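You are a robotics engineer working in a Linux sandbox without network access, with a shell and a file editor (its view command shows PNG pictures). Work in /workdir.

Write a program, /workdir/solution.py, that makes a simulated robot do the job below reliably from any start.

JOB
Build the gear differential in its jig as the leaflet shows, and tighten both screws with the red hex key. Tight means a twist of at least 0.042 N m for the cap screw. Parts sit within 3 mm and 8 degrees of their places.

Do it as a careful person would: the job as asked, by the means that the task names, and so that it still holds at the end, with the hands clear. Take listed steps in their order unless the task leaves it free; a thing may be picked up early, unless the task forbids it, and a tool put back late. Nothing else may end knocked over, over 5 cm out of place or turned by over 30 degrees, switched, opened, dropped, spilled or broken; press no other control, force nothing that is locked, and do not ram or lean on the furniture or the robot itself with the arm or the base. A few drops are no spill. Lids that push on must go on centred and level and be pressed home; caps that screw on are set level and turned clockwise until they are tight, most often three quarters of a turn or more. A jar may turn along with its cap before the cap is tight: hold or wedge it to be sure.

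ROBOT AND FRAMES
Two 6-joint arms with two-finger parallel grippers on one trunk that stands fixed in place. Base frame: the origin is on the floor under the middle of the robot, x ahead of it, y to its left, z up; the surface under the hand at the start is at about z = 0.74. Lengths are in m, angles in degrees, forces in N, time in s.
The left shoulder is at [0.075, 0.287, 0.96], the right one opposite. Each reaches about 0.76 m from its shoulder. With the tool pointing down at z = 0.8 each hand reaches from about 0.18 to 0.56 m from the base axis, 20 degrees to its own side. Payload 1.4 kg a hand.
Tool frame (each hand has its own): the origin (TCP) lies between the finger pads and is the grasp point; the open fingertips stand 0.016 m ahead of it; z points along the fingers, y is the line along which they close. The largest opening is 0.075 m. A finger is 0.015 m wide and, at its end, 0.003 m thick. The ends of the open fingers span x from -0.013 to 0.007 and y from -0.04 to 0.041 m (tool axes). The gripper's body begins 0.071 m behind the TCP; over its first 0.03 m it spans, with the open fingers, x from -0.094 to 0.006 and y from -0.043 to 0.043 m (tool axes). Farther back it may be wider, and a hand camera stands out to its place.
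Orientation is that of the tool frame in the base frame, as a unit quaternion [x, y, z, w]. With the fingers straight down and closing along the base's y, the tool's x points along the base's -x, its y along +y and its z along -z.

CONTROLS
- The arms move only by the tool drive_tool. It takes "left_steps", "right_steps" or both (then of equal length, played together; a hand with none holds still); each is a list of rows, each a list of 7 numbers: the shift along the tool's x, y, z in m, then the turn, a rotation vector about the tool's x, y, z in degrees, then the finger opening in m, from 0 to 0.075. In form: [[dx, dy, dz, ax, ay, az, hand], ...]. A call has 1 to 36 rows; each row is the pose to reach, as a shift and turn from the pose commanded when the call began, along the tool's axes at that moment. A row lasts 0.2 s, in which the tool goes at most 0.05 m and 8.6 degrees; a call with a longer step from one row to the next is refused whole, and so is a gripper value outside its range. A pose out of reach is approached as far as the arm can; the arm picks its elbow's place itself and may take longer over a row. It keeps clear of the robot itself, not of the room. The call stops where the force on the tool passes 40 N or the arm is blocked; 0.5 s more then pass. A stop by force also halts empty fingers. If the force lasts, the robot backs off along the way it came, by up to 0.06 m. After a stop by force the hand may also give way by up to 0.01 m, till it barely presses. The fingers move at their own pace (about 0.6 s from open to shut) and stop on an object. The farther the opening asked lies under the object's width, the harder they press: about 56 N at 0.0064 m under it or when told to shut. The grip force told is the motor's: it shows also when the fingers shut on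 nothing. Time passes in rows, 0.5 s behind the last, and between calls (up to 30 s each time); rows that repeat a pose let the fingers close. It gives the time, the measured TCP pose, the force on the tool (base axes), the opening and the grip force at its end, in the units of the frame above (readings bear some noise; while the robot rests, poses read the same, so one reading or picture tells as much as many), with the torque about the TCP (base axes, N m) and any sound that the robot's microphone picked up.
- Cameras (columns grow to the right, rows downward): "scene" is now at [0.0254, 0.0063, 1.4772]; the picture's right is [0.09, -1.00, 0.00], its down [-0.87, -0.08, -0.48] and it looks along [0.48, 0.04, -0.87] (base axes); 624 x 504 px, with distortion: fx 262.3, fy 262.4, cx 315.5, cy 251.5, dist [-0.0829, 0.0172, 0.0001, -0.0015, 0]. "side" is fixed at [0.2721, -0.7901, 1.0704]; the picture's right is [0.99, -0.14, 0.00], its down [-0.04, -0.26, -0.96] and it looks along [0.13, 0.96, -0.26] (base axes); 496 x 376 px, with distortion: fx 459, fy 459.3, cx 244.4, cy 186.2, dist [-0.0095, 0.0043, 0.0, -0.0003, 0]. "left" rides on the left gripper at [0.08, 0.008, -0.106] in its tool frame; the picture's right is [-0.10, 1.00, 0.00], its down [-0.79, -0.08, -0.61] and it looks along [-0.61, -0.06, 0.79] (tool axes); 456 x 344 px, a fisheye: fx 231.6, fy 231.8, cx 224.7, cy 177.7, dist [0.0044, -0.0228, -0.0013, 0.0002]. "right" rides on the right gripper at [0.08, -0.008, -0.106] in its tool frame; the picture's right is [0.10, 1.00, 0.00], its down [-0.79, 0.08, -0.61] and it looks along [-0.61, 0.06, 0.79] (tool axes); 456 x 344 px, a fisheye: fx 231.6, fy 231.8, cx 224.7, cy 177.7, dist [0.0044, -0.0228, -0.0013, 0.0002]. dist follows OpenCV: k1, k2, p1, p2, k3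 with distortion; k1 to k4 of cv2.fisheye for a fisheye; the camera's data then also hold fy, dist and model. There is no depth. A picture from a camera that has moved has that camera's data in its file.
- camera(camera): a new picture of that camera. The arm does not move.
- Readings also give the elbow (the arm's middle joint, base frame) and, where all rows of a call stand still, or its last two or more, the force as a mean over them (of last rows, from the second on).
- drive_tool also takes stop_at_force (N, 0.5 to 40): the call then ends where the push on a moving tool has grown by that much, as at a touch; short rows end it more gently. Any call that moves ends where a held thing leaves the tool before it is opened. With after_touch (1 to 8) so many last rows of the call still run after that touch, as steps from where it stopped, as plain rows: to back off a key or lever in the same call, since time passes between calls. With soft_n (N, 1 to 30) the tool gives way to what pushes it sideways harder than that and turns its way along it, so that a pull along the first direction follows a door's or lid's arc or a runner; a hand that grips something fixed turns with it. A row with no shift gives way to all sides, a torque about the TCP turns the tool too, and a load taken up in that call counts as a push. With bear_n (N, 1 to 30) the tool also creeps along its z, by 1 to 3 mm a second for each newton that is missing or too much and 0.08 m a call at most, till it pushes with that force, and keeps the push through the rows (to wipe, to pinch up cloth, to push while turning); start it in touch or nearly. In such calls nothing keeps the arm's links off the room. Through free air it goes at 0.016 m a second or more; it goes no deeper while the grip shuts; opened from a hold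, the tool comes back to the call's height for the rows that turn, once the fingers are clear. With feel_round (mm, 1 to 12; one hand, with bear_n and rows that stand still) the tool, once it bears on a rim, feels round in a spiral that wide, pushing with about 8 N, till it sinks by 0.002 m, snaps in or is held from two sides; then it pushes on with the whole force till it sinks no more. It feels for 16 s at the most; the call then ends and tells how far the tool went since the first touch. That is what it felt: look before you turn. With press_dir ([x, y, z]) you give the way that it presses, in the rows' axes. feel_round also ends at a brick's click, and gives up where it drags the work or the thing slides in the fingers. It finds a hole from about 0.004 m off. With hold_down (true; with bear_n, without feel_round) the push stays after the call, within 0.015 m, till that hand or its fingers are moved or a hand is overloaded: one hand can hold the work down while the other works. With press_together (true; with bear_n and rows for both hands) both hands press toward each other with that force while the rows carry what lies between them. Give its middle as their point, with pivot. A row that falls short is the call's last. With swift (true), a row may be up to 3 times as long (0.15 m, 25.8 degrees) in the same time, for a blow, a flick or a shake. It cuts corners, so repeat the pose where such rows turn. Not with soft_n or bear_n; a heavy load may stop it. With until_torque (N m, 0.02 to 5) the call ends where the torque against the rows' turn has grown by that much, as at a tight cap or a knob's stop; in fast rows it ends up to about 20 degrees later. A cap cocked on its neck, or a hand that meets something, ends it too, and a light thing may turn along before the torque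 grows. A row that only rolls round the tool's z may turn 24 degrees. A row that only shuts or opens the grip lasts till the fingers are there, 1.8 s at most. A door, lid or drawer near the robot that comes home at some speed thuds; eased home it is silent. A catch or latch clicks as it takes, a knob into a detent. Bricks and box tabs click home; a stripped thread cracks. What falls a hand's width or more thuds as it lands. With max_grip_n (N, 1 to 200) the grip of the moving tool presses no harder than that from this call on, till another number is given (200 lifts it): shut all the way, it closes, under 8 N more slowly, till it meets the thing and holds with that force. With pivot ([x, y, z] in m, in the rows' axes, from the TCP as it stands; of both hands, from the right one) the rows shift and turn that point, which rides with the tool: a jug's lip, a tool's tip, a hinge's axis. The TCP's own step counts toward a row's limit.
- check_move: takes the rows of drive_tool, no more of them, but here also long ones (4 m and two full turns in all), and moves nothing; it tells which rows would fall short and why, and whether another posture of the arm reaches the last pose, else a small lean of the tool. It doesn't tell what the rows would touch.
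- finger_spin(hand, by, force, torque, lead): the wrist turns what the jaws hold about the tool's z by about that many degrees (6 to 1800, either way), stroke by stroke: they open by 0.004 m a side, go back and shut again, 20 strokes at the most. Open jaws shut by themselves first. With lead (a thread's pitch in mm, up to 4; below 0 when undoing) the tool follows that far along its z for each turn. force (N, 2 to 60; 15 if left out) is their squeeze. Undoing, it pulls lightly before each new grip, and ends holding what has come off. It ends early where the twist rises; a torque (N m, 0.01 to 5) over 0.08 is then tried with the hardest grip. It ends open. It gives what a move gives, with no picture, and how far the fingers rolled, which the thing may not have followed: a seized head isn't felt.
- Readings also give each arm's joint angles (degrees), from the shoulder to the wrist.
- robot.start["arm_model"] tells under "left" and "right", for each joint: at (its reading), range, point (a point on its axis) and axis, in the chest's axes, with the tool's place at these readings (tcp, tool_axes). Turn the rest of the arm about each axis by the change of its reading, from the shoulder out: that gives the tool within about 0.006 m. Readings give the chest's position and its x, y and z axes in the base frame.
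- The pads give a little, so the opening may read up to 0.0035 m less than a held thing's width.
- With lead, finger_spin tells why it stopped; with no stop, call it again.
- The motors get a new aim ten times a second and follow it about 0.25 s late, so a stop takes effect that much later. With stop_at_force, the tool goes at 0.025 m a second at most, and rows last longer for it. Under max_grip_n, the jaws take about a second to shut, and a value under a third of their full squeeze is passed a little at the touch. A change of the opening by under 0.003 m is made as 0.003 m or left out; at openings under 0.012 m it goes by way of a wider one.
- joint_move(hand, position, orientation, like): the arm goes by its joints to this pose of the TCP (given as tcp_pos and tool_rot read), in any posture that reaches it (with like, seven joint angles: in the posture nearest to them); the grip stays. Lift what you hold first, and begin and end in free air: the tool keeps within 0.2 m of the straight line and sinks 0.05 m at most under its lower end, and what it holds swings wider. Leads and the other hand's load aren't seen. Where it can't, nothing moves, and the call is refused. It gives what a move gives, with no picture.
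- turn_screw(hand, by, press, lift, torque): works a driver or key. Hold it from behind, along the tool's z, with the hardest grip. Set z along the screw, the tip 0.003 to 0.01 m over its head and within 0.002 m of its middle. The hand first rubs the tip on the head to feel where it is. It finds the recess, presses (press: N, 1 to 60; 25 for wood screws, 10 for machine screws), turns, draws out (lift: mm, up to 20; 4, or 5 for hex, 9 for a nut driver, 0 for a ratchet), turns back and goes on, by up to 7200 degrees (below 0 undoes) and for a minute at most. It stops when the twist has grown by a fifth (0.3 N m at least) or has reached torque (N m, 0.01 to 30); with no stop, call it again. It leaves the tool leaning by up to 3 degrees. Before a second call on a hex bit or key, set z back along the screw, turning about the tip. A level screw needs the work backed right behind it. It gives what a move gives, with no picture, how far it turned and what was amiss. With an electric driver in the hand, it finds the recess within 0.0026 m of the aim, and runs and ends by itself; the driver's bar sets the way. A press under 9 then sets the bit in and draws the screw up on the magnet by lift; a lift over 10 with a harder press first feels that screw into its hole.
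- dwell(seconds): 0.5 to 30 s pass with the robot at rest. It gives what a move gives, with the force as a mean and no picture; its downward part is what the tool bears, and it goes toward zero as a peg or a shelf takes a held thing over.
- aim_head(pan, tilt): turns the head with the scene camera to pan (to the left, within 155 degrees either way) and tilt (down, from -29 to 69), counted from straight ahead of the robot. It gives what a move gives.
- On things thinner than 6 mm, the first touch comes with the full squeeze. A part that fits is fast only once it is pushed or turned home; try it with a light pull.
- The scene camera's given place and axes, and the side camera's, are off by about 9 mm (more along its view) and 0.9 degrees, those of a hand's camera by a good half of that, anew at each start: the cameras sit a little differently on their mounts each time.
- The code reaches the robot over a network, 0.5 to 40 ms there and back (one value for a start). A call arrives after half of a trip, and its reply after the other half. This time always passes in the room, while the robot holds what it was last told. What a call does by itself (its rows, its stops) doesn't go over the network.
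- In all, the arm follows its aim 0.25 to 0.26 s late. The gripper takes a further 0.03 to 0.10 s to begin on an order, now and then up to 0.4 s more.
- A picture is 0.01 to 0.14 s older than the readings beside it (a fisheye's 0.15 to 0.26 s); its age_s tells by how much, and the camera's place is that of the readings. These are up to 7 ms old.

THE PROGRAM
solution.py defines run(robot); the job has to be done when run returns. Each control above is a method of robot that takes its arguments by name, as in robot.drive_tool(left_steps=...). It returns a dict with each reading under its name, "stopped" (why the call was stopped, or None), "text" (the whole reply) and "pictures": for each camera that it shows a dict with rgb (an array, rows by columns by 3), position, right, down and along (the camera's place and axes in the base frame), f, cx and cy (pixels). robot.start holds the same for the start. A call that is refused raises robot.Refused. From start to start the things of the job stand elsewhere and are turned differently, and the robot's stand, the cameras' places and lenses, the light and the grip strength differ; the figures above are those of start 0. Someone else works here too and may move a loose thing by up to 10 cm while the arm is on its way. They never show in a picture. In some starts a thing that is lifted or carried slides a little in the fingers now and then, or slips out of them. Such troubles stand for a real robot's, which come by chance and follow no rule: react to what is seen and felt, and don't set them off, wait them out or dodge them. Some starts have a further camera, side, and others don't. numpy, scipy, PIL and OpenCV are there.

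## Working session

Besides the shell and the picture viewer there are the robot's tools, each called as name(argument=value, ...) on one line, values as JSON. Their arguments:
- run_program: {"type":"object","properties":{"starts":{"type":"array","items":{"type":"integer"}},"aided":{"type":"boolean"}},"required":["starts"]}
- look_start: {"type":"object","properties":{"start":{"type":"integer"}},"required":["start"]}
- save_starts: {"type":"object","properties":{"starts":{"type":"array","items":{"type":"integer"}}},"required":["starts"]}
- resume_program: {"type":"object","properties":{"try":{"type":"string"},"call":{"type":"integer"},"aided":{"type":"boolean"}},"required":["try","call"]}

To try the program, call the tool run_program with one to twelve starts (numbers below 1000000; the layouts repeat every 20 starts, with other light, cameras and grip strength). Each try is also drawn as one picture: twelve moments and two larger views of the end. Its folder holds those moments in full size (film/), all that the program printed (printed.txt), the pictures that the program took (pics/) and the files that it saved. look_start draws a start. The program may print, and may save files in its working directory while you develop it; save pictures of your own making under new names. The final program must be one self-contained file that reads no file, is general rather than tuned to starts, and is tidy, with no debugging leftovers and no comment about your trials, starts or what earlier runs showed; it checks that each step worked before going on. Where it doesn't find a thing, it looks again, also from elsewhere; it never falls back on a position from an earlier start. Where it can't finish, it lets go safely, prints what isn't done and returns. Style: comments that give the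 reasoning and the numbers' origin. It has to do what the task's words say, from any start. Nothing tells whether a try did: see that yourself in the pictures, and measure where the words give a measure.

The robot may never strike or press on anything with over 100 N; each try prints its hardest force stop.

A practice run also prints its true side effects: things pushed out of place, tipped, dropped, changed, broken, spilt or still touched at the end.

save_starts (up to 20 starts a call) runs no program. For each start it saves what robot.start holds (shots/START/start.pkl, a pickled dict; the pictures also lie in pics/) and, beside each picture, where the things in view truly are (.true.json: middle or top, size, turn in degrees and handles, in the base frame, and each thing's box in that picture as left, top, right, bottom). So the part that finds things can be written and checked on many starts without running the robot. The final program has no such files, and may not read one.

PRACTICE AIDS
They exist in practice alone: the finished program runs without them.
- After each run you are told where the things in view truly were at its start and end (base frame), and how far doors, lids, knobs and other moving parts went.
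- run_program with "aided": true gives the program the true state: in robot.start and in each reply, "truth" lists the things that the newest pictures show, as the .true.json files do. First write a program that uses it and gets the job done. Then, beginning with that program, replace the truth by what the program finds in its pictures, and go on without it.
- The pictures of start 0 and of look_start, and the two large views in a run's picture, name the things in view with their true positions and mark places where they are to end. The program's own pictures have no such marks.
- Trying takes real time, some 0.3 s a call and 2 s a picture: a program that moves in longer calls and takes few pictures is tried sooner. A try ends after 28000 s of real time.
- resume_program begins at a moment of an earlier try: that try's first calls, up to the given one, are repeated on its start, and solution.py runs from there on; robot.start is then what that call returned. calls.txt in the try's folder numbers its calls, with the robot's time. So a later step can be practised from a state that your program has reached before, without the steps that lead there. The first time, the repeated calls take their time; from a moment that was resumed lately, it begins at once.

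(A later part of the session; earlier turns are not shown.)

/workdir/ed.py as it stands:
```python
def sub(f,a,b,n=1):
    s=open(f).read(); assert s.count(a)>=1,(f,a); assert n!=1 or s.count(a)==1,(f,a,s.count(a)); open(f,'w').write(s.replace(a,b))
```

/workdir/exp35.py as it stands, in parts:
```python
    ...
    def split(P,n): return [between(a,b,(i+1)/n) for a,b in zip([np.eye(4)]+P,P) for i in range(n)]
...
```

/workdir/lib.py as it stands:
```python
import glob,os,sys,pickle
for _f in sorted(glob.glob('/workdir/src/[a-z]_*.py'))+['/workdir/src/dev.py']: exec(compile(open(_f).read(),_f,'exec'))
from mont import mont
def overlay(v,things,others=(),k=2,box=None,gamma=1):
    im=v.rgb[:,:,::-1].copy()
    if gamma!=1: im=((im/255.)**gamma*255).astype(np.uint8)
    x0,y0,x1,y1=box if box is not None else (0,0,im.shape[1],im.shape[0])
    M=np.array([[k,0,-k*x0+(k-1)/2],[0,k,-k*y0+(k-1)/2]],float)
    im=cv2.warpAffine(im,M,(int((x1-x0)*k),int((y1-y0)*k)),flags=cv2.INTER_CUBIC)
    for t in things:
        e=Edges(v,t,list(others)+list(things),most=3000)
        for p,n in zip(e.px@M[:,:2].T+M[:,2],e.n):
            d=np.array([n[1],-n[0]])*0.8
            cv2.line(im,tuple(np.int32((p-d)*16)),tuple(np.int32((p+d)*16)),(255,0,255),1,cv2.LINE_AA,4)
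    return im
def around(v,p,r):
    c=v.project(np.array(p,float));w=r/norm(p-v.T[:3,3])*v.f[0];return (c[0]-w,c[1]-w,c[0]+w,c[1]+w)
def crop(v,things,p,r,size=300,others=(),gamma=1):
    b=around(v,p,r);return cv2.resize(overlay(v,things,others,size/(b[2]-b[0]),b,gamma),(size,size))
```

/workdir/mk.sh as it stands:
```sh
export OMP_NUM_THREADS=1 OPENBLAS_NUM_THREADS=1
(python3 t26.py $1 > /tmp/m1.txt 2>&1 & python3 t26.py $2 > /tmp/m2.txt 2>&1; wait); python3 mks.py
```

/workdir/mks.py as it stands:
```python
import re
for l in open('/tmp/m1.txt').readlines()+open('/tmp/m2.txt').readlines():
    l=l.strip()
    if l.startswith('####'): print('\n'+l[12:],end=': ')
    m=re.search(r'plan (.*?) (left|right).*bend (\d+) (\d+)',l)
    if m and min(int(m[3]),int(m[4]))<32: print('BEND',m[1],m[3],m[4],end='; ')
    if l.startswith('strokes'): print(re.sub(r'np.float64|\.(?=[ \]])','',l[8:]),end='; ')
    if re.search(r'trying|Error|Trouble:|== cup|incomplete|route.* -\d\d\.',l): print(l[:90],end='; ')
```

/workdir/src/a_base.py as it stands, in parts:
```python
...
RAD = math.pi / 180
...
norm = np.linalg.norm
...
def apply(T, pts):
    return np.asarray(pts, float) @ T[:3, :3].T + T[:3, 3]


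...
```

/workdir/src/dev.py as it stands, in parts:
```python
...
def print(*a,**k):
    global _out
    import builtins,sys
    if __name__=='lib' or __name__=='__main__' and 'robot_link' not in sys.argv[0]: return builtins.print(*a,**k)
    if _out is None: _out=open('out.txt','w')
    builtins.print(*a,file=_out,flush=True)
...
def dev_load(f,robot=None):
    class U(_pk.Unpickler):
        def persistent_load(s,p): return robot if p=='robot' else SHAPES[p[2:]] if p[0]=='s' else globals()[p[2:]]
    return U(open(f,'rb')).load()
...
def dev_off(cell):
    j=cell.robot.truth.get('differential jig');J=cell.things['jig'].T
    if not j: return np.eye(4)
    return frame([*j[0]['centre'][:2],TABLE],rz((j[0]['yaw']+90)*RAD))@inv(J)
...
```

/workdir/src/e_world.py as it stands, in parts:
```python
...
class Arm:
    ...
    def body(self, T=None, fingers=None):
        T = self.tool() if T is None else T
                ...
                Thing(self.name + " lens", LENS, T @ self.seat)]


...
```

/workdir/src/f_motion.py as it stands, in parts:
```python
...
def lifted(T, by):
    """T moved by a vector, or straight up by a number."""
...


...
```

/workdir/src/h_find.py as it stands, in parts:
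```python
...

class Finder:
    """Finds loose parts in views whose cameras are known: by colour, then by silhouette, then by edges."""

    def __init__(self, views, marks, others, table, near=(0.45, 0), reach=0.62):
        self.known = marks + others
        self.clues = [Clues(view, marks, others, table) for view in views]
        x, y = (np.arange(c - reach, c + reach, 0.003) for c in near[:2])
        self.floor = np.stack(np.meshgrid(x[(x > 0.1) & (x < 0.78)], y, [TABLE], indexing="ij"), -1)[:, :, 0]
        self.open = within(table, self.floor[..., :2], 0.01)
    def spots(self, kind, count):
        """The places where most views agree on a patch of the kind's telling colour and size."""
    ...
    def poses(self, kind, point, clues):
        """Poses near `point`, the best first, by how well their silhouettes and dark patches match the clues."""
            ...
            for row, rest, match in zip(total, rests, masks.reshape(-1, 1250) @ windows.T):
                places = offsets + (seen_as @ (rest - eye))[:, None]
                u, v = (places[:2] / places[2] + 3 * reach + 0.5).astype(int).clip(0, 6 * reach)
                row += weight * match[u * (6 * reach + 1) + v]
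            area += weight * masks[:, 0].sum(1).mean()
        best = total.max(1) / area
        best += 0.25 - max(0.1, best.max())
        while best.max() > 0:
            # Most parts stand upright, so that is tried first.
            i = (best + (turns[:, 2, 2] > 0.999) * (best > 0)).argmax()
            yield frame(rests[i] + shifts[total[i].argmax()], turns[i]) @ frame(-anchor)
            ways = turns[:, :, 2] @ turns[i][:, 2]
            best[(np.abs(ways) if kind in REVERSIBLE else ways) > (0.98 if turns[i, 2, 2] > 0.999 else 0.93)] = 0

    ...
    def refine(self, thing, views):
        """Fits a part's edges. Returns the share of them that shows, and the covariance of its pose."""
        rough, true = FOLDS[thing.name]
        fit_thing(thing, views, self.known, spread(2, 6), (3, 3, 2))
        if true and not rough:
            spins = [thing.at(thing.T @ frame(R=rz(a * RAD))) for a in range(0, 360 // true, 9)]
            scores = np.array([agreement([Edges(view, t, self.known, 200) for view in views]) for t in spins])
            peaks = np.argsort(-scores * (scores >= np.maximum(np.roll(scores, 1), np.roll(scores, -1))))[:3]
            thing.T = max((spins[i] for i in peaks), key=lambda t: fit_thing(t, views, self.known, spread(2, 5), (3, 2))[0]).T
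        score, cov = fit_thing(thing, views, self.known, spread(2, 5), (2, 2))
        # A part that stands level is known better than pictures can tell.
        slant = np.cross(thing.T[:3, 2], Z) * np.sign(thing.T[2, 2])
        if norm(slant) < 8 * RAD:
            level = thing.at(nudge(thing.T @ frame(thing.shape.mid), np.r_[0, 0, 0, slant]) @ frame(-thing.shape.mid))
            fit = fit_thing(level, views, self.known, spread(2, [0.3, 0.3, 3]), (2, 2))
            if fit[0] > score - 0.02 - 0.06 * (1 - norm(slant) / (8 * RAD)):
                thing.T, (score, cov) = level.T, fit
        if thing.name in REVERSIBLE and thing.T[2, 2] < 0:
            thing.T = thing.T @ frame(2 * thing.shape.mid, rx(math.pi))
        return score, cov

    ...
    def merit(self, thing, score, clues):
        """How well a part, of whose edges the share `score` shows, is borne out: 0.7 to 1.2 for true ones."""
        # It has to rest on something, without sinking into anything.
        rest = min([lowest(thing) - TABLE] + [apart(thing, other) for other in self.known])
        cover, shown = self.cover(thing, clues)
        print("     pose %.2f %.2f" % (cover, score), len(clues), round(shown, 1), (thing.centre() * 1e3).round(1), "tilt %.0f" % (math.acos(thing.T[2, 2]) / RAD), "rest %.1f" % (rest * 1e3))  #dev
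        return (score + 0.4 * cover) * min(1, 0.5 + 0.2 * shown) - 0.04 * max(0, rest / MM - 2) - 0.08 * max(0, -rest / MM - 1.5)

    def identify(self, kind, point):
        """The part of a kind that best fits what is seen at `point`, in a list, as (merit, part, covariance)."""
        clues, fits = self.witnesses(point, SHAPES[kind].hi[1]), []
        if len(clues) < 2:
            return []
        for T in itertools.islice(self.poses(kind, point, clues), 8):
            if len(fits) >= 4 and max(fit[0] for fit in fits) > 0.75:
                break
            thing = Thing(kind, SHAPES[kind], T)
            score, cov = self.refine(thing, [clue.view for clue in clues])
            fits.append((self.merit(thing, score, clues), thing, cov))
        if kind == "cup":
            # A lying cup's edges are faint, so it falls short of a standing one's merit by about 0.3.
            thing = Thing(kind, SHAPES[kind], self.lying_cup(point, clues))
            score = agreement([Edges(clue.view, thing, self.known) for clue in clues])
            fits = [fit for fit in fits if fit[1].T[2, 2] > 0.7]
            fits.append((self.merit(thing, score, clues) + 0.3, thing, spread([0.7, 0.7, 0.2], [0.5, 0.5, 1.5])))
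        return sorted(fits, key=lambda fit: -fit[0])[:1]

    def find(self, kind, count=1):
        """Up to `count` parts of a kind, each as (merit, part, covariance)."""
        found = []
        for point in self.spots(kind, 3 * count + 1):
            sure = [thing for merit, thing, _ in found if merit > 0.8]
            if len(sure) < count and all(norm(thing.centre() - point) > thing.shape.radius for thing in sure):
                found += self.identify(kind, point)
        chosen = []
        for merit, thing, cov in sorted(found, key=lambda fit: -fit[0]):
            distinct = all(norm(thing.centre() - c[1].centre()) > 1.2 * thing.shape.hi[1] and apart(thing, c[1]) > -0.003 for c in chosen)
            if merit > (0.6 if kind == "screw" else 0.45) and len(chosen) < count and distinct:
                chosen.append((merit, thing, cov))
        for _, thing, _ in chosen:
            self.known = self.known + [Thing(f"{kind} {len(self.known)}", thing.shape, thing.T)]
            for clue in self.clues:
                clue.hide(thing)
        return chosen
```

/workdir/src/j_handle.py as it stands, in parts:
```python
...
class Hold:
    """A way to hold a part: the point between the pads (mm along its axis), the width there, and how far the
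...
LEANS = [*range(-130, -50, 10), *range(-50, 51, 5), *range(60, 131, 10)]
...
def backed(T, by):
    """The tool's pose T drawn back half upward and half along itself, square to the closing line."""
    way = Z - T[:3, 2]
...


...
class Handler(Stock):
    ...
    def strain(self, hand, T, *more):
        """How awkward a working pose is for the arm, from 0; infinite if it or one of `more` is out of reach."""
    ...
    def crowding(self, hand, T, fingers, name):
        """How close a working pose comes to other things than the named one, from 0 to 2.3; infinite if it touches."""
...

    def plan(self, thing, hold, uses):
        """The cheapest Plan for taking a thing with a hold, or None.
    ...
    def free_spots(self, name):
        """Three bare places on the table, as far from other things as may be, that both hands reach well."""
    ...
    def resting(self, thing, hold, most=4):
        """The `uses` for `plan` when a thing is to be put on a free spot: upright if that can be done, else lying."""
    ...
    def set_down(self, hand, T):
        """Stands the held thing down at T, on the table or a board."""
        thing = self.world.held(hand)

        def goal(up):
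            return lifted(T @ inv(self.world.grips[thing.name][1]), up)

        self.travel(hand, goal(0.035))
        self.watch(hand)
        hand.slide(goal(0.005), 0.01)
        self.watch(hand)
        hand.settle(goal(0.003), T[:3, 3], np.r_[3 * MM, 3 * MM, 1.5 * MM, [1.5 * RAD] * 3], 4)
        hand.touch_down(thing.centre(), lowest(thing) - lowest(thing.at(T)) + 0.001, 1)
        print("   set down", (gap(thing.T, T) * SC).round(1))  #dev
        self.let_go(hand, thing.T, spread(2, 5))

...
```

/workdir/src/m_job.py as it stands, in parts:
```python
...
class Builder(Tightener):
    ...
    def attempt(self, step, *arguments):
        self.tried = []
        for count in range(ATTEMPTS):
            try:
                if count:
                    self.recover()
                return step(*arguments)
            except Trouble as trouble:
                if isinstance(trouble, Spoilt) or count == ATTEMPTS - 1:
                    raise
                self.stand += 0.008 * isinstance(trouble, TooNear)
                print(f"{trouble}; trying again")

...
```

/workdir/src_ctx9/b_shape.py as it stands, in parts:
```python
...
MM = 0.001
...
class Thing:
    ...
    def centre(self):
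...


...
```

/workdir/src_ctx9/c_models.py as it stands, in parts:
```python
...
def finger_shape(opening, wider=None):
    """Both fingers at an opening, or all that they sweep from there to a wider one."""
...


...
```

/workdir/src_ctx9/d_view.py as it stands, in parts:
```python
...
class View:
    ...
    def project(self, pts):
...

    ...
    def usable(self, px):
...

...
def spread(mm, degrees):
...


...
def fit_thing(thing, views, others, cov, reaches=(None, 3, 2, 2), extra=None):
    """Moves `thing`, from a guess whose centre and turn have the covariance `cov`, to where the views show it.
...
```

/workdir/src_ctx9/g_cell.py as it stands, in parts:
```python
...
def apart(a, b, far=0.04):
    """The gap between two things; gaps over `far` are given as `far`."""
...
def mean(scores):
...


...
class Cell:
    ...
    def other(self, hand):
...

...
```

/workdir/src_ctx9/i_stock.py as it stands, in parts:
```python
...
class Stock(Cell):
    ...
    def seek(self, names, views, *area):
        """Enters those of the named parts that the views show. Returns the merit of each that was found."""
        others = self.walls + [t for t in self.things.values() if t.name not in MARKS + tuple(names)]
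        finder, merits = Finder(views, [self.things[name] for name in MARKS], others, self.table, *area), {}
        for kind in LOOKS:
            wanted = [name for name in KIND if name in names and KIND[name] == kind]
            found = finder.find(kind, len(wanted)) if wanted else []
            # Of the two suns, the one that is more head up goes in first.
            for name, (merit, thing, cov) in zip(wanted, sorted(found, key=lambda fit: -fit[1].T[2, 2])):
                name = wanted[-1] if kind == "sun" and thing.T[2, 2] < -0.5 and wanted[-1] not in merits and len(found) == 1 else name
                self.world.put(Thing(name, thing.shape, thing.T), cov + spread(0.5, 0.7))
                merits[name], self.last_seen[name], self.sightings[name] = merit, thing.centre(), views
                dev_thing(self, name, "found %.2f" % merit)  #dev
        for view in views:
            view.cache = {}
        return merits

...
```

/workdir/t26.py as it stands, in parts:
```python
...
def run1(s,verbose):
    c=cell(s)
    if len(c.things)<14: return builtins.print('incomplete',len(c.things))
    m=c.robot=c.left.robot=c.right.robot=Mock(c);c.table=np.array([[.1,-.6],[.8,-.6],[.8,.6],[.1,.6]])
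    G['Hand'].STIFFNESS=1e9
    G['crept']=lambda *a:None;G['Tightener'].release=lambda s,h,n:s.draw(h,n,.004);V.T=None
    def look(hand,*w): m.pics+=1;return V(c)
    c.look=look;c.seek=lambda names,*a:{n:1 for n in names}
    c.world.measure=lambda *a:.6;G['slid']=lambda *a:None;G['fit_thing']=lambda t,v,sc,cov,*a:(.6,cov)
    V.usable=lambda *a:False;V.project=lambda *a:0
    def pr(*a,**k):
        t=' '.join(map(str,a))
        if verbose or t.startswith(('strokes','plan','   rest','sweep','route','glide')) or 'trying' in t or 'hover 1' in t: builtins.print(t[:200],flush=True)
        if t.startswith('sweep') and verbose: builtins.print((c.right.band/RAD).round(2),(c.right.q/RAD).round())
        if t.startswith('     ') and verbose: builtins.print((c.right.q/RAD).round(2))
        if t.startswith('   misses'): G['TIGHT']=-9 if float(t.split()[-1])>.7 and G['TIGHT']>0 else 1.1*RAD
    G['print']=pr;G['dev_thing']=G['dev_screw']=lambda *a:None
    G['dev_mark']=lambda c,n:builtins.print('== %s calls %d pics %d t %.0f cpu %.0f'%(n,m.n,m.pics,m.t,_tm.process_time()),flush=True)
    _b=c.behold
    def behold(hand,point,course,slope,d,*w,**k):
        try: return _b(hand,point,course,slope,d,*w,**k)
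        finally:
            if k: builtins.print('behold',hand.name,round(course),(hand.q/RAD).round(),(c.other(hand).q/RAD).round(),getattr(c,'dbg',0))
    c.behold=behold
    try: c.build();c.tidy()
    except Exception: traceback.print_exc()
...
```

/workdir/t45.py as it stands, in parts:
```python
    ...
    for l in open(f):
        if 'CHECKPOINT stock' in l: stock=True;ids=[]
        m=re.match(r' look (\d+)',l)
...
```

```bash
cd /workdir; cat > t46.py <<'EOF'
# replays the close-view searches of runs 036/037:  python3 t46.py PART/OF [run:id filter...] [-v]
import lib
from lib import *
import re,builtins,time
G=lib.__dict__;verbose='-v' in sys.argv
G['print']=builtins.print if verbose else lambda *a,**k:None
G['dev_thing']=lambda *a:None
def cases():
    for f in sorted(glob.glob('runs/03[6-9]*/out.txt')+glob.glob('runs/04*/out.txt')):
        ids=[];stock=False
        for l in open(f):
            if 'CHECKPOINT stock' in l: stock=True;ids=[]
            m=re.match(r' look (\d+) .*',l)
            if m: ids.append(int(m[1]))
            if l.startswith(('plan','===')) or 'trying again' in l or 'set down' in l: ids=[]
            m=re.match(r'  THING (.*) found (\S+) \[(.*?)\] tilt (\d+) yaw \S+ \| truth \[(.*?)\] tilt (\d+) yaw (\S+)',l)
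            if m and stock and len(ids)>=2:
                d=np.array(m[5].split(),float)
                yield f[5:-8],ids,m[1],float(m[2]),(np.array(m[3].split(),float)+d)/1e3,int(m[6]),norm(d),int(m[4])
            if m: ids=[]
part,of=map(int,sys.argv[1].split('/'));flt=[a for a in sys.argv[2:] if a!='-v'];cell=None
for n,(run,ids,name,merit,true,tilt,err,tilt0) in enumerate(cases()):
    if n%of!=part or flt and not any(a=='%s:%d'%(run[9:],ids[-1]) or a==name.replace(' ','_') for a in flt): continue
    if not cell or cell.run!=run:
        cell=dev_load('runs/%s/cp_stock.pkl'%run);cell.run=run;cell.first=dict(cell.sightings);cell.robot=type('R',(),{'truth':cell.seen_truth})
    V=[dev_load('runs/%s/v/%04d.pkl'%(run,i)) for i in ids[-5:] if os.path.exists('runs/%s/v/%04d.pkl'%(run,i))]
    V=[v for v in V if name in v[2] and v[0].steady]
    if len(V)<2: continue
    cell.things.clear();cell.things.update({t.name:t for t in V[-1][1]});cell.world.grips={}
    thing=cell.things[name];point=thing.centre();views=[v[0] for v in V];off=dev_off(cell)
    if norm(apply(off,point)-true)>.03: continue
    e0=norm(apply(off,point)-true)*1e3
    older=[v for v in cell.first.get(name,()) if v.usable(v.project(point))] if name in cell.first and norm(cell.last_seen[name]-point)<.01 else []
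    views+=sorted(older,key=lambda v:norm(v.T[:3,3]-point))[:2];ls=dict(cell.last_seen)
    t0=time.time();m=cell.seek([name],views,point,.018).get(name,0);t=cell.things[name];cell.last_seen=ls
    e=norm(apply(off,t.centre())-true)*1e3;tl=math.acos(np.clip(t.T[2,2],-1,1))/RAD
    builtins.print('%s:%d %s prior %.1f | was %.2f e%.1f t%d | now %.2f e%.1f t%.0f | true t%d %.0fs'%(run[9:],ids[-1],name,e0,merit,err,tilt0,m,e,tl,tilt,time.time()-t0),'BAD'*int(e>3.2 or abs(tl-tilt)>5),'wasbad'*int(err>3.2 or abs(tilt0-tilt)>5),flush=True)
EOF
python3 - <<'EOF'
from ed import sub
f='/workdir/src/h_find.py'
sub(f,'''            # Most parts stand upright, so that is tried first.
            i = (best + (turns[:, 2, 2] > 0.999) * (best > 0)).argmax()
''','''            # Most parts stand level, so that is tried first.
            i = (best + (np.abs(turns[:, 2, 2]) > 0.999) * (best > 0)).argmax()
''')
sub(f,'(0.98 if turns[i, 2, 2] > 0.999 else 0.93)','(0.98 if abs(turns[i, 2, 2]) > 0.999 else 0.93)')
sub(f,'''    def identify(self, kind, point):
        """The part of a kind that best fits what is seen at `point`, in a list, as (merit, part, covariance)."""
''','''    def identify(self, kind, point, guesses=()):
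        """The part of a kind that best fits what is seen at `point`, in a list, as (merit, part, covariance)."""
''')
sub(f,'''        for T in itertools.islice(self.poses(kind, point, clues), 8):
''','''        for T in itertools.chain(guesses, itertools.islice(self.poses(kind, point, clues), 8)):
''')
sub(f,'''    def find(self, kind, count=1):
        """Up to `count` parts of a kind, each as (merit, part, covariance)."""
        found = []
        for point in self.spots(kind, 3 * count + 1):
            sure = [thing for merit, thing, _ in found if merit > 0.8]
            if len(sure) < count and all(norm(thing.centre() - point) > thing.shape.radius for thing in sure):
                found += self.identify(kind, point)
        chosen = []
        for merit, thing, cov in sorted(found, key=lambda fit: -fit[0]):
            distinct = all(norm(thing.centre() - c[1].centre()) > 1.2 * thing.shape.hi[1] and apart(thing, c[1]) > -0.003 for c in chosen)
            if merit > (0.6 if kind == "screw" else 0.45) and len(chosen) < count and distinct:
                chosen.append((merit, thing, cov))
''','''    def find(self, kind, count, earlier=None):
        """Up to `count` parts of a kind, each as (merit, part, covariance); `earlier` is one as it was last seen."""
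        def best(fits, least):
            kept = []
            for merit, thing, cov in sorted(fits, key=lambda fit: -fit[0]):
                if merit > least and all(norm(thing.centre() - other.centre()) > 1.2 * thing.shape.hi[1]
                                         and apart(thing, other) > -0.003 for _, other, _ in kept):
                    kept.append((merit, thing, cov))
            return kept[:count]

        found = self.identify(kind, apply(earlier.T, earlier.shape.skin.mean(0)), [earlier.T]) if earlier else []
        for point in self.spots(kind, 2 if earlier else 9):
            sure = [thing for _, thing, _ in best(found, 0.8)]
            if len(sure) < count and all(norm(thing.centre() - point) > thing.shape.radius for thing in sure):
                found += self.identify(kind, point)
        chosen = best(found, 0.6 if kind == "screw" else 0.45)
''')
f='/workdir/src/i_stock.py'
sub(f,'found = finder.find(kind, len(wanted)) if wanted else []','found = finder.find(kind, len(wanted), self.things.get(wanted[0])) if wanted else []')
EOF
sleep 240; cat /tmp/mk.out; python3 mks.py
```

```text
4: [120 120 120 120  60 120] [(11.8), (9.1)] True; == cup calls 1474 pics 890 t 3315 cpu 117; 
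1: [180 180 180 180 180 180] [(3.8), (4.5)] False; == cup calls 1025 pics 587 t 2258 cpu 188; 
0: [180 180 180 180 180 180] [(3.7), (4.5)] False; == cup calls 1033 pics 587 t 2296 cpu 242; 
2: [180 180 180 180 180 180] [(3.5), (4.3)] False; 
10: [120 120 120 120 120 120] [(6.1), (6.9)] False; == cup calls 1626 pics 963 t 3439 cpu 107; 
11: [180 180 180 180 180 180] [(3.5), (4.3)] False; == cup calls 1499 pics 909 t 3460 cpu 193; 
12: [180 180 180 180 180 180] [(3.5), (4.2)] False; route left 47 -13.3 [0.025 0.025]; the left arm has no free way; trying again; == cup calls 1295 pics 782 t 3017 cpu 296; 
```

```bash
cd /workdir; export OMP_NUM_THREADS=1 OPENBLAS_NUM_THREADS=1; python3 t46.py 0/1 118:663 95:553 102:202 106:147 95:2592 81:443 -v 2>&1 | cut -c1-170
```

```text
     pose 0.56 0.66 5 4.7 [ 416.3 -288.   793.3] tilt 0 rest -1.4
     pose 0.56 0.66 5 4.7 [ 416.3 -288.   793.3] tilt 0 rest -1.3
     pose 0.60 0.69 5 4.7 [ 420.7 -287.4  793.1] tilt 6 rest -1.4
     pose 0.56 0.66 5 4.7 [ 416.3 -288.   793.3] tilt 0 rest -1.4
   spot key [ 413. -306.  837.] 0.55
95:553 key prior 2.0 | was 0.95 e9.5 t11 | now 0.93 e5.7 t6 | true t0 8s BAD wasbad
     pose 0.43 0.58 5 5.0 [ 303.4 -265.9  759.1] tilt 8 rest -2.1
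     pose 0.43 0.58 5 5.0 [ 303.4 -265.9  759.1] tilt 8 rest -2.0
     pose 0.43 0.58 5 5.0 [ 303.4 -265.9  759.1] tilt 8 rest -2.0
     pose 0.43 0.58 5 5.0 [ 303.4 -265.9  759.2] tilt 8 rest -2.0
     pose 0.43 0.58 5 5.0 [ 303.8 -265.9  758.5] tilt 10 rest -2.7
     pose 0.43 0.57 5 5.0 [ 303.4 -266.   759.1] tilt 9 rest -2.2
     pose 0.43 0.59 5 5.0 [ 303.9 -265.9  758.3] tilt 13 rest -3.4
     pose 0.42 0.43 5 5.0 [ 303.9 -266.3  759.8] tilt 12 rest -1.8
     pose 0.43 0.57 5 5.0 [ 303.4 -266.   759.2] tilt 10 rest -2.3
   spot bearing [ 298. -275.  761.] 0.21
   spot bearing [ 310. -257.  761.] 0.19
     pose 0.43 0.58 5 5.0 [ 303.4 -265.9  759.1] tilt 8 rest -2.0
     pose 0.43 0.58 5 5.0 [ 303.4 -265.9  759.1] tilt 8 rest -2.0
     pose 0.43 0.58 5 5.0 [ 303.4 -265.9  759. ] tilt 8 rest -2.0
     pose 0.43 0.59 5 5.0 [ 303.7 -265.9  758.6] tilt 10 rest -2.6
     pose 0.43 0.57 5 5.0 [ 303.5 -266.   759. ] tilt 10 rest -2.3
     pose 0.41 0.41 5 5.0 [ 303.9 -266.3  760. ] tilt 14 rest -1.8
     pose 0.42 0.58 5 5.0 [ 303.9 -265.8  758.5] tilt 19 rest -4.0
     pose 0.38 0.44 5 5.0 [ 303.7 -265.8  759.1] tilt 32 rest -4.1
     pose 0.43 0.58 5 5.0 [ 303.4 -265.9  759.1] tilt 8 rest -2.0
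     pose 0.43 0.58 5 5.0 [ 303.4 -265.9  759.2] tilt 8 rest -1.9
     pose 0.43 0.57 5 5.0 [ 303.9 -265.8  758.3] tilt 10 rest -2.9
     pose 0.43 0.57 5 5.0 [ 303.4 -266.   759.2] tilt 9 rest -2.2
     pose 0.43 0.59 5 5.0 [ 303.9 -265.8  758.5] tilt 14 rest -3.4
     pose 0.43 0.60 5 5.0 [ 303.7 -266.   758.7] tilt 13 rest -2.9
     pose 0.43 0.57 5 5.0 [ 303.5 -266.   759.1] tilt 10 rest -2.3
     pose 0.42 0.53 5 5.0 [ 302.8 -265.7  759.8] tilt 0 rest -0.0
95:2592 bearing prior 1.6 | was 0.72 e1.7 t8 | now 0.72 e1.8 t8 | true t0 14s BAD wasbad
     pose 0.39 0.43 4 4.0 [ 520.4 -273.2  792.8] tilt 0 rest -2.0
     pose 0.39 0.43 4 4.0 [ 520.4 -273.2  792.8] tilt 0 rest -2.1
     pose 0.45 0.43 4 4.0 [ 524.5 -275.2  793.2] tilt 7 rest -1.5
     pose 0.38 0.34 4 4.0 [ 525.4 -265.8  792.1] tilt 12 rest -2.0
     pose 0.37 0.39 4 4.0 [ 516.8 -274.6  793.5] tilt 4 rest -1.3
     pose 0.30 0.29 4 4.0 [ 539.4 -272.1  797.8] tilt 26 rest 7.0
     pose 0.25 0.21 4 4.0 [ 516.  -259.4  792.8] tilt 20 rest 0.3
     pose 0.24 0.23 4 4.0 [ 538.8 -290.2  786.2] tilt 33 rest -0.2
     pose 0.16 0.24 4 4.0 [ 541.5 -248.1  792.3] tilt 44 rest 9.6
   spot key [ 523. -291.  837.] 0.54
     pose 0.39 0.42 4 4.0 [ 520.4 -273.2  792.8] tilt 0 rest -2.0
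     pose 0.43 0.48 4 4.0 [ 525.6 -272.6  793.5] tilt 8 rest -1.1
     pose 0.35 0.32 4 4.0 [ 528.4 -287.   797.2] tilt 25 rest 6.0
     pose 0.32 0.34 4 4.0 [ 527.2 -257.2  798.1] tilt 26 rest 7.3
     pose 0.36 0.39 4 4.0 [ 516.4 -273.3  794. ] tilt 4 rest -0.8
     pose 0.15 0.15 4 4.0 [ 515.  -291.3  794.8] tilt 29 rest 4.9
     pose 0.28 0.22 4 4.0 [ 516.5 -261.4  792.8] tilt 17 rest -0.5
     pose 0.20 0.17 4 4.0 [ 543.4 -284.6  793.5] tilt 39 rest 12.9
118:663 key prior 1.7 | was 0.68 e7.6 t10 | now 0.65 e5.7 t8 | true t0 14s BAD wasbad
```

```bash
cd /workdir; python3 - <<'EOF'
from ed import sub
f='/workdir/src/h_find.py'
sub(f,'''        if norm(slant) < 8 * RAD:
''','''        if norm(slant) < 20 * RAD:
''')
sub(f,'''            fit = fit_thing(level, views, self.known, spread(2, [0.3, 0.3, 3]), (2, 2))
            if fit[0] > score - 0.02 - 0.06 * (1 - norm(slant) / (8 * RAD)):
''','''            fit = fit_thing(level, views, self.known, spread(2, [0.3, 0.3, 3]), (3, 2, 2))
            if fit[0] > score - unlikely(thing) - 0.02:
''')
sub(f,'''        return (score + 0.4 * cover) * min(1, 0.5 + 0.2 * shown) - 0.04 * max(0, rest / MM - 2) - 0.08 * max(0, -rest / MM - 1.5)
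''','''        return ((score + 0.4 * cover) * min(1, 0.5 + 0.2 * shown) - unlikely(thing)
                - 0.04 * max(0, rest / MM - 2) - 0.08 * max(0, -rest / MM - 1.5))
''')
sub(f,'''class Finder:''','''def unlikely(thing):
    """By how much a slightly tilted pose has to fit better than a level one. The key can't lean in its holder."""
    return (0.3 if thing.name == "key" else 0.08) * (math.cos(30 * RAD) < abs(thing.T[2, 2]) < math.cos(1.5 * RAD))


class Finder:''')
EOF
export OMP_NUM_THREADS=1 OPENBLAS_NUM_THREADS=1; python3 t46.py 0/1 118:663 95:553 95:2592 2>&1 | cut -c1-170; grep -n -B45 "upper sun found 0.65" runs/037_start102/out.txt | grep -E "look|spot|THING|trying" | cut -c1-170; grep -n -B40 "lower sun found 0.64" runs/037_start106/out.txt | grep -E "look|spot|THING|trying"| cut -c1-170; python3 mks.py
```

```text
95:553 key prior 2.0 | was 0.95 e9.5 t11 | now 0.89 e1.9 t0 | true t0 7s  wasbad
95:2592 bearing prior 1.6 | was 0.72 e1.7 t8 | now 0.70 e2.1 t0 | true t0 14s  wasbad
118:663 key prior 1.7 | was 0.68 e7.6 t10 | now 0.55 e2.0 t0 | true t0 13s  wasbad
265- look 185 left gear board 0.94|jig 0.81|flange board 0.95 
266- look 187 left gear board 0.92|jig 0.73 
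267- look 189 left gear board 0.94|jig 0.86 
268- look 191 left gear board 0.97 
269- look 194 right flange board 0.92|jig 0.84|gear board 0.95 
270- look 196 right flange board 0.95|jig 0.85|gear board 0.95 
271- look 198 right flange board 0.93|jig 0.74 
272- look 200 right flange board 0.90|jig 0.87 
273- look 202 right flange board 0.93 
274-   spot sun [ 334. -215.  746.] 0.39
275-   spot sun [370. 214. 755.] 0.27
276-   spot sun [ 307. -221.  755.] 0.14
277-   spot sun [346. 205. 784.] 0.11
310:  THING upper sun found 0.65 [360.1 204.  766. ] tilt 166 yaw -58 | truth [-0.1  4.   1. ] tilt 180 yaw -85 BAD
318- look 141 left gear board 0.83 
319- look 143 left gear board 0.94 
320- look 145 left gear board 0.96|jig 0.85 
321- look 147 left gear board 0.96|jig 0.27|flange board 0.73 
322-   spot sun [407. 463. 746.] 0.59
323-   spot sun [416. 382. 755.] 0.12
324-   spot sun [398. 400. 768.] 0.08
325-   spot sun [398. 487. 784.] 0.05
358:  THING lower sun found 0.64 [406.8 448.1 762.2] tilt 165 yaw -180 | truth [ 2.2 -1.1 -3.2] tilt 180 yaw -75 BAD

4: [120 120 120 120  60 120] [(11.8), (9.1)] True; == cup calls 1474 pics 890 t 3315 cpu 117; 
1: [180 180 180 180 180 180] [(3.8), (4.5)] False; == cup calls 1025 pics 587 t 2258 cpu 188; 
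0: [180 180 180 180 180 180] [(3.7), (4.5)] False; == cup calls 1033 pics 587 t 2296 cpu 242; 
2: [180 180 180 180 180 180] [(3.5), (4.3)] False; == cup calls 1480 pics 889 t 3409 cpu 359; 
3: [180 180 180 180 180 180] [(3.5), (4.2)] False; 
10: [120 120 120 120 120 120] [(6.1), (6.9)] False; == cup calls 1626 pics 963 t 3439 cpu 107; 
11: [180 180 180 180 180 180] [(3.5), (4.3)] False; == cup calls 1499 pics 909 t 3460 cpu 193; 
12: [180 180 180 180 180 180] [(3.5), (4.2)] False; route left 47 -13.3 [0.025 0.025]; the left arm has no free way; trying again; == cup calls 1295 pics 782 t 3017 cpu 296; 
13: [180 180 180 180 180 180] [(3.5), (4.3)] False; 
```

```bash
cd /workdir; grep -B3 -A3 "no free way" /tmp/m2.txt | cut -c1-170; pkill -f t26.py; cp /tmp/m1.txt /tmp/m1a.txt; cp /tmp/m2.txt /tmp/m2a.txt; sed -i "s/    G\['crept'\]=lambda/    G['SCREW_RUN']=.0012;G['crept']=lambda/" t26.py; (bash mk.sh "5 6 7 8 9 14" "15 16 17 18 19" > /tmp/mk.out 2>&1 &) ; grep -n -E "THING key|look .*key|trying" runs/037_start119/out.txt | sed -n '/slipped/,$p' | cut -c1-180 | head -24; cat show.py | head -40
```

```text
route left 47 -4.2 [0.025 0.025]
behold left 0 [ -60.   56.   59.   46.  -18. -100.] [-10.  32.  87.  60.   5.  80.] (40, 10, 0, -20, array([ -60.,   56.,   59.,   46.,  -18., -100.]))
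route left 47 -13.3 [0.025 0.025]
the left arm has no free way; trying again
route left 47 -4.9 [0.023 0.025]
behold left 0 [ -60.   56.   59.   46.  -18. -100.] [-10.  32.  87.  60.   5.  80.] (40, 10, 0, -20, array([ -60.,   56.,   59.,   46.,  -18., -100.]))
route left 47 -5.5 [0.025 0.025]
"""show.py run ids|all|a-b [-r radius_mm (0: whole picture)] [-n no overlay] [-s size] [-c cols] [-t thing]"""
from lib import *
import argparse
a=argparse.ArgumentParser();a.add_argument('run');a.add_argument('ids',nargs='*');a.add_argument('-r',type=float,default=45);a.add_argument('-n',action='store_true')
a.add_argument('-s',type=int,default=320);a.add_argument('-c',type=int,default=4);a.add_argument('-t');a.add_argument('-o',default='view/a.png');a.add_argument('-b',action='store_true');a.add_argument('-g',type=float,default=0.8);a.add_argument('-z',type=float,default=0);a=a.parse_args()
d=glob.glob('runs/%s*'%a.run)[0];have=sorted(int(os.path.basename(f)[:4]) for f in glob.glob(d+'/v/*.pkl'))
ids=[]
for s in a.ids or ['0-99999']:
    lo,hi=(s.split('-')*2)[:2];ids+=[i for i in have if int(lo)<=i<=int(hi)]
ims=[]
for i in ids:
    v,th,wanted,tool=dev_load(d+'/v/%04d.pkl'%i);T={t.name:t for t in th}
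    for plain in([True,False] if a.b else [a.n]):
        draw=[] if plain else th+v.own[:1]+[t for t in v.own if 'fingers' in t.name]
        if a.r==0: im=overlay(v,draw,k=a.s/320,box=(0,0,456,270),gamma=a.g)
        else:
            n=a.t or (wanted[0] if wanted else 'jig');im=crop(v,draw,(T[n].centre() if n in T else T['jig'].centre())+a.z*1e-3*Z,a.r*1e-3,a.s,gamma=a.g)
        cv2.putText(im,str(i),(3,14),0,0.5,(0,0,255),1);ims.append(im)
mont(ims,a.o,1,a.c);print(ids)
```

```bash
cd /workdir; grep -n -E "THING key|look .*key|trying" runs/037_start119/out.txt | awk -F: '$1>1000' | cut -c1-200 | head -22; python3 show.py 037_start119 1026-1047 -r 70 -t key -s 300
```

```text
1049:  THING key found 0.86 [547.1  76.3 745.8] tilt 90 yaw -7 | truth [-0.1 -1.3  1.2] tilt 90 yaw 173
1050: look 1116 left jig 0.81|flange board 0.98|case 0.44|key 0.49 [ 0.3  0.8 -0.4  0.   0.4  0.5] v1.5 m3 
1052: look 1118 left key 0.38 [ 0.1 -0.7  0.1 -0.1  0.1  0.2] v1.7 m1 UNSTEADY
1054: look 1120 left key 0.36 [-0.3 -1.6  0.  -0.   0.2  0.1] v1.7 m3 UNSTEADY
1064:  THING key found 0.70 [547.5  76.3 744.8] tilt 90 yaw -6 | truth [-0.5 -1.3  2.2] tilt 90 yaw 173
1065: look 1122 left jig 0.59|flange board 0.97|case 0.36|key 0.45 [ 0.   0.3  0.7 -0.9 -0.1 -0.3] v1.5 m2 
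1067: look 1124 left key 0.38 [-0.  -0.7 -0.3  0.2  0.4  0.1] v1.6 m1 UNSTEADY
1069: look 1126 left key 0.36 [ 0.2 -1.  -0.2  0.2  0.3  0. ] v1.7 m2 UNSTEADY
1079:  THING key found 0.56 [541.5  80.2 750.4] tilt 89 yaw 1 | truth [ 5.5 -5.2 -3.4] tilt 90 yaw 173 BAD
1080:no grip on the key; trying again
1081: look 1129 left jig 0.57|ring 0.77|flange board 0.98|case 0.63|key 0.38 [ 0.1  0.  -0.1 -0.3 -0.2  0.1] v1.5 m0 
1083: look 1131 left key 0.17 [ 0.8 -1.   0.   0.1  0.2 -0.1] v1.7 m2 UNSTEADY
1085: look 1133 left key 0.11 [ 0.  -1.5 -0.  -0.1 -0.   0.1] v1.7 m2 UNSTEADY
1095:  THING key found 0.54 [546.6  81.6 753.1] tilt 90 yaw 169 | truth [ 0.4 -6.6 -6.1] tilt 90 yaw 173 BAD
1096: look 1135 left jig 0.57|flange board 0.98|case 0.61|key 0.42 [ 0.1 -0.   0.1 -0.1 -0.2  0.2] v1.5 m0 
1098: look 1137 left key 0.18 [-0.1 -0.7 -1.   0.   0.3 -0.1] v1.7 m1 UNSTEADY
1100: look 1139 left key 0.20 [ 0.8 -1.4 -0.6 -0.1  0.2 -0.1] v1.7 m3 UNSTEADY
1110:  THING key found 0.67 [546.1  78.9 747.3] tilt 87 yaw -6 | truth [ 0.9 -3.9 -0.3] tilt 90 yaw 173 BAD
1111:no grip on the key; trying again
1112: look 1142 left jig 0.60|flange board 0.98|case 0.47|key 0.45 [ 0.  -0.4 -0.2  0.1 -0.3  0. ] v1.5 m0 
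1114: look 1144 left key 0.34 [-0.4 -1.9  0.7  0.2 -0.2 -0.3] v1.7 m5 UNSTEADY
1116: look 1146 left key 0.26 [-1.3 -1.6 -0.2  0.1 -0.1 -0.1] v1.7 m4 UNSTEADY
[1026, 1028, 1030, 1032, 1034, 1037, 1039, 1041, 1043, 1045, 1047]
```

View /workdir/view/a.png

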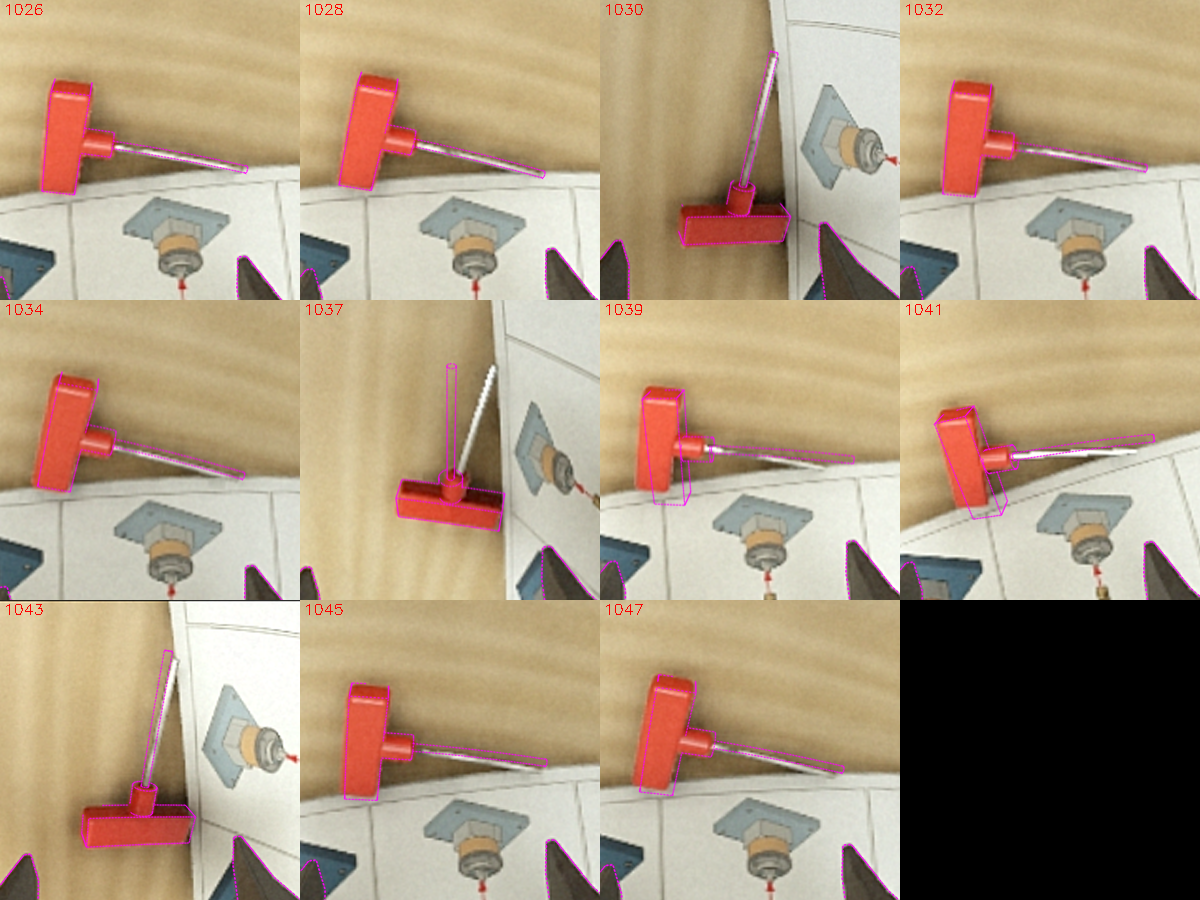

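```bash
cd /workdir; cat t24.py; grep -E "THING case|trying|Stopped|plan" runs/037_start113/out.txt | cut -c1-170 | head -20; grep -E "plan case" /tmp/m2a.txt | cut -c1-170; ls runs/037_start113/*.pkl
```

```text
from t23 import *
s=int(sys.argv[1]);c=cell(s);name=sys.argv[2]
for n in FITS:
    if n==name: break
    c.world.put(Thing(n,SHAPES[KIND[n]],c.seat(n)),spread(1,1));c.done.append(n)
th=c.things[name];fit=FITS[name];hold=HOLDS[name];print(c.left.chain.l,c.left.chain.tip,(th.centre()*1e3).round(),th.T[:3,2],c.things['jig'].T[:2,3])
seats=[lifted(c.seat(name,f),fit.drop) for f in range(fit.folds)];rise=c.headroom(name)-fit.drop
shut,loose,wide,eased=(finger_shape(w) for w in(hold.width,hold.width+.003,max(.014,hold.width+.009),hold.eased))
def why(hand,T,f,above):
    q=hand.joints_for(T,5*RAD)
    if q is None: return 'k'
    if hand.joints_for(above,4*RAD) is None: return 'u'
    for b,ch in zip(hand.body(T,f),'fpl'):
        if lowest(b)-TABLE<.0003: return ch.upper()
        if any(apart(b,t,.002)<.0003 for t in c.things.values() if t.name!=name): return ch
    if min((apply(t.T, t.shape.skin)[:, ::2] - c.stand).max(1).min() for t in hand.body(hand.chain.fk(q), f))<0: return 'B'
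    if c.room(hand,q,f,None,(name,'left','right'),far=.002)<.0003: return 'w'
    return '.'
for hand in c.hands:
  for lean in LEANS[::1+(len(sys.argv)>3)]:
    o=[]
    for turn in hold.turns:
        T=th.T@hold.grip(turn,lean)
        if T[2,2]>-.4 or abs(T[2,1])>.62 or (len(hold.turns)>4 and name!='first screw' and abs(T[2,1])>.15) or name=='first screw' and turn%45: continue
        a=b=''
        for grip in (hold.grip(turn,lean,*v[:2]) for v in VARIANTS):
            T=th.T@grip;f,p,_=hand.body(T,loose)
            a+='s' if apart(f,th,.002)<.0001 or apart(p,th,.005)<.004 else why(hand,T,wide,backed(T,.045))
            r=[why(hand,S@grip,eased,lifted(S@grip,rise)) for S in seats[::1+len(seats)//13]];b+='.' if '.' in r else max(r,key=lambda x:x not in 'ku')
        if set(a)!={'k'}: o.append('%d:%s/%s'%(turn,a,b))
    if o: print(hand.name[0],lean,*o)
  THING case found 0.87 [229.  267.  761.6] tilt 38 yaw 85 | truth [0.  0.  0.4] tilt 38 yaw -95
  THING case found 0.97 [229.1 266.8 761.4] tilt 37 yaw 85 | truth [-0.1  0.2  0.6] tilt 38 yaw -95
no grip on the case; trying again
  THING case found 0.96 [229.1 266.8 761.3] tilt 37 yaw 85 | truth [-0.1  0.2  0.7] tilt 38 yaw -95
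no grip on the case; trying again
  THING case found 0.95 [229.2 266.8 761.1] tilt 37 yaw 85 | truth [-0.2  0.2  0.9] tilt 38 yaw -95
no grip on the case; trying again
  THING case found 0.97 [229.1 266.7 761.3] tilt 37 yaw 85 | truth [-0.1  0.3  0.7] tilt 38 yaw -95
Stopped, as no grip on the case. Not done: case, lower sun, cross, upper sun, gasket, ring, first screw, second screw, first screw tight, second screw tight, key back, be
plan case left 0.15 [-24.  28. 116.  36.  -0.   2.] [-36.  54.  64.  61.  -0. -36.] 0.07 bend 103 50 lean 0 [ 0. -0.  8.] to [405.  20. 768.] tilt 0
plan case left 0.2 [-31.  21. 128.  31.   0.  48.] [-47.  56.  61.  63.  -0. -17.] 0.07 bend 114 47 lean 0 [0. 0. 8.] to [355. -30. 768.] tilt 0
plan case right 0.25 [48. 56. 66. 58.  0. 69.] [ 34.  48.  76.  56.  -0. -11.] 0.07 bend 52 62 lean 0 [ 0. -0.  8.] to [405. -80. 768.] tilt 0
plan case right 3.63 [67. 65. 54. 40. -9. 96.] [ 65.  46. 102.  37.  45. -82.] 0.07 bend 40 88 lean 45 [ 0.  -0.  11.2] to [355. -30. 768.] tilt 0
plan case left 0.15 [-18.  28. 116.  37.   1.   7.] [-33.  49.  73.  57.  -0.  -3.] 0.07 bend 103 60 lean 0 [0. 0. 8.] to [405.  70. 768.] tilt 0
runs/037_start113/cp_stock.pkl
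runs/037_start113/log.pkl
```

```bash
cd /workdir; python3 - <<'EOF'
from ed import sub
sub('t24.py',"s=int(sys.argv[1]);c=cell(s);name=sys.argv[2]","c=cell(int(sys.argv[1])) if sys.argv[1].isdigit() else dev_load('runs/%s/cp_stock.pkl'%sys.argv[1]);name=sys.argv[2]")
EOF
python3 t24.py 037_start113 case | cut -c1-200; python3 show.py 037_start113 30-40 -r 70 -t case -s 300 -c 3; grep "plan case" /tmp/m2a.txt | tail -3 | cut -c1-170
```

```text
[0.02  0.264 0.252 0.074] [ 0.044 -0.     0.166] [225. 277. 762.] [-0.611  0.041  0.79 ] [ 0.352 -0.02 ]
l -90 270:uuuuuuu/kkkkkkk
l -80 270:fffffff/kkkkkkk
l -70 270:fpfppfp/kkkkkkk
l -60 270:......./kkkkkkk
l -50 270:w..ww.w/kkkkkkk
l -45 270:wwwwwww/kkkkkkk
l -40 270:BBBBwww/kkkkkkk
l -35 270:BBBBBBB/kkkkkkk
l -30 270:BBBBBBB/kkkkkkk
l -25 270:BBBBBBB/kkkkkkk
l -20 270:BBBBBBB/kkkkkkk
l -15 270:BBBBBBB/kkkkkkk
[31, 33, 35, 38, 40]
plan case right 0.25 [48. 56. 66. 58.  0. 69.] [ 34.  48.  76.  56.  -0. -11.] 0.07 bend 52 62 lean 0 [ 0. -0.  8.] to [405. -80. 768.] tilt 0
plan case right 3.63 [67. 65. 54. 40. -9. 96.] [ 65.  46. 102.  37.  45. -82.] 0.07 bend 40 88 lean 45 [ 0.  -0.  11.2] to [355. -30. 768.] tilt 0
plan case left 0.15 [-18.  28. 116.  37.   1.   7.] [-33.  49.  73.  57.  -0.  -3.] 0.07 bend 103 60 lean 0 [0. 0. 8.] to [405.  70. 768.] tilt 0
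```

View /workdir/view/a.png

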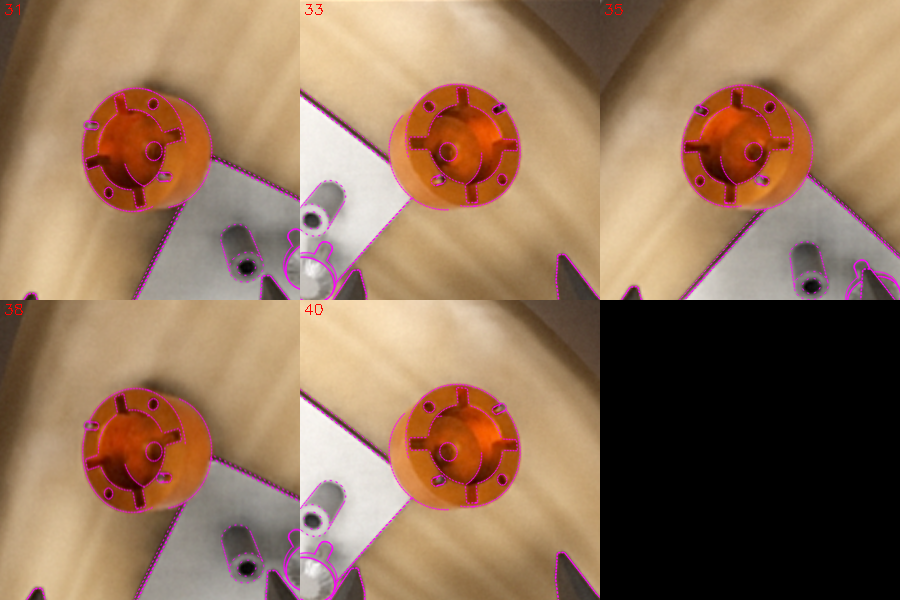

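```bash
cd /workdir; cat > t47.py <<'EOF'
from lib import *
c=dev_load('runs/037_start113/cp_stock.pkl');th=c.things['case'];hold=Hold(31,54,8,8);c.tried=[]
print(c.free_spots('case'),c.stand,[ (h.fix[6:9]*1e3).round() for h in c.hands])
u=c.resting(th,hold)
p=c.plan(th,hold,u);print(p and (p.cost,p.hand.name))
for hand in c.hands:
  for lean in LEANS:
    for turn in hold.turns:
        grip=hold.grip(turn,lean);T=th.T@grip
        if T[2,2]<-.4 and abs(T[2,1])<.62 and c.strain(hand,T,backed(T,.05),lifted(T,.04))<math.inf:
            f=finger_shape(.054,.063);cr=c.crowding(hand,T,f,'case');cb=c.crowding(hand,backed(T,.016),f,'case')
            if cr<math.inf: print(hand.name,lean,turn,round(cr,1),round(cb,1),round(apart(hand.body(T,finger_shape(.057))[1],th,.005),4),[(round(a,1),round(hold.tilt(P)),round(c.crowding(hand,P@grip,finger_shape(.054,.06),'case'),1)) for a,P in u(hand,grip)])
EOF
python3 t47.py | sed 's/np.float64//g' | cut -c1-200
```

```text
[array([ 0.25 , -0.04 ,  0.745]), array([0.25 , 0.06 , 0.745]), array([0.49 , 0.16 , 0.745])] [0.178 0.875] [array([-6., 10.,  1.]), array([-12.,   9.,  -2.])]
None
left -70 300 0.3 0.0 0.005 [((1.8), 10, inf), ((2.4), 10, inf), ((3.1), 10, inf), ((3.2), 10, inf)]
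left -60 255 0.1 0.0 0.005 [((1.4), 0, inf), ((2.0), 0, inf), ((2.3), 10, inf), ((2.7), 0, inf)]
left -60 270 0.1 0.0 0.005 [((1.4), 0, inf), ((2.0), 0, inf), ((2.3), 10, inf), ((2.7), 0, inf)]
left -60 285 0.1 0.0 0.005 [((1.4), 0, inf), ((2.0), 0, inf), ((2.3), 10, inf), ((2.7), 0, inf)]
left -60 300 0.0 0.0 0.005 [((1.4), 0, inf), ((2.0), 0, inf), ((2.3), 10, inf), ((2.7), 0, inf)]
left -60 315 0.2 0.2 0.005 [((1.4), 0, inf), ((2.0), 0, inf), ((2.3), 10, inf), ((2.7), 0, inf)]
```

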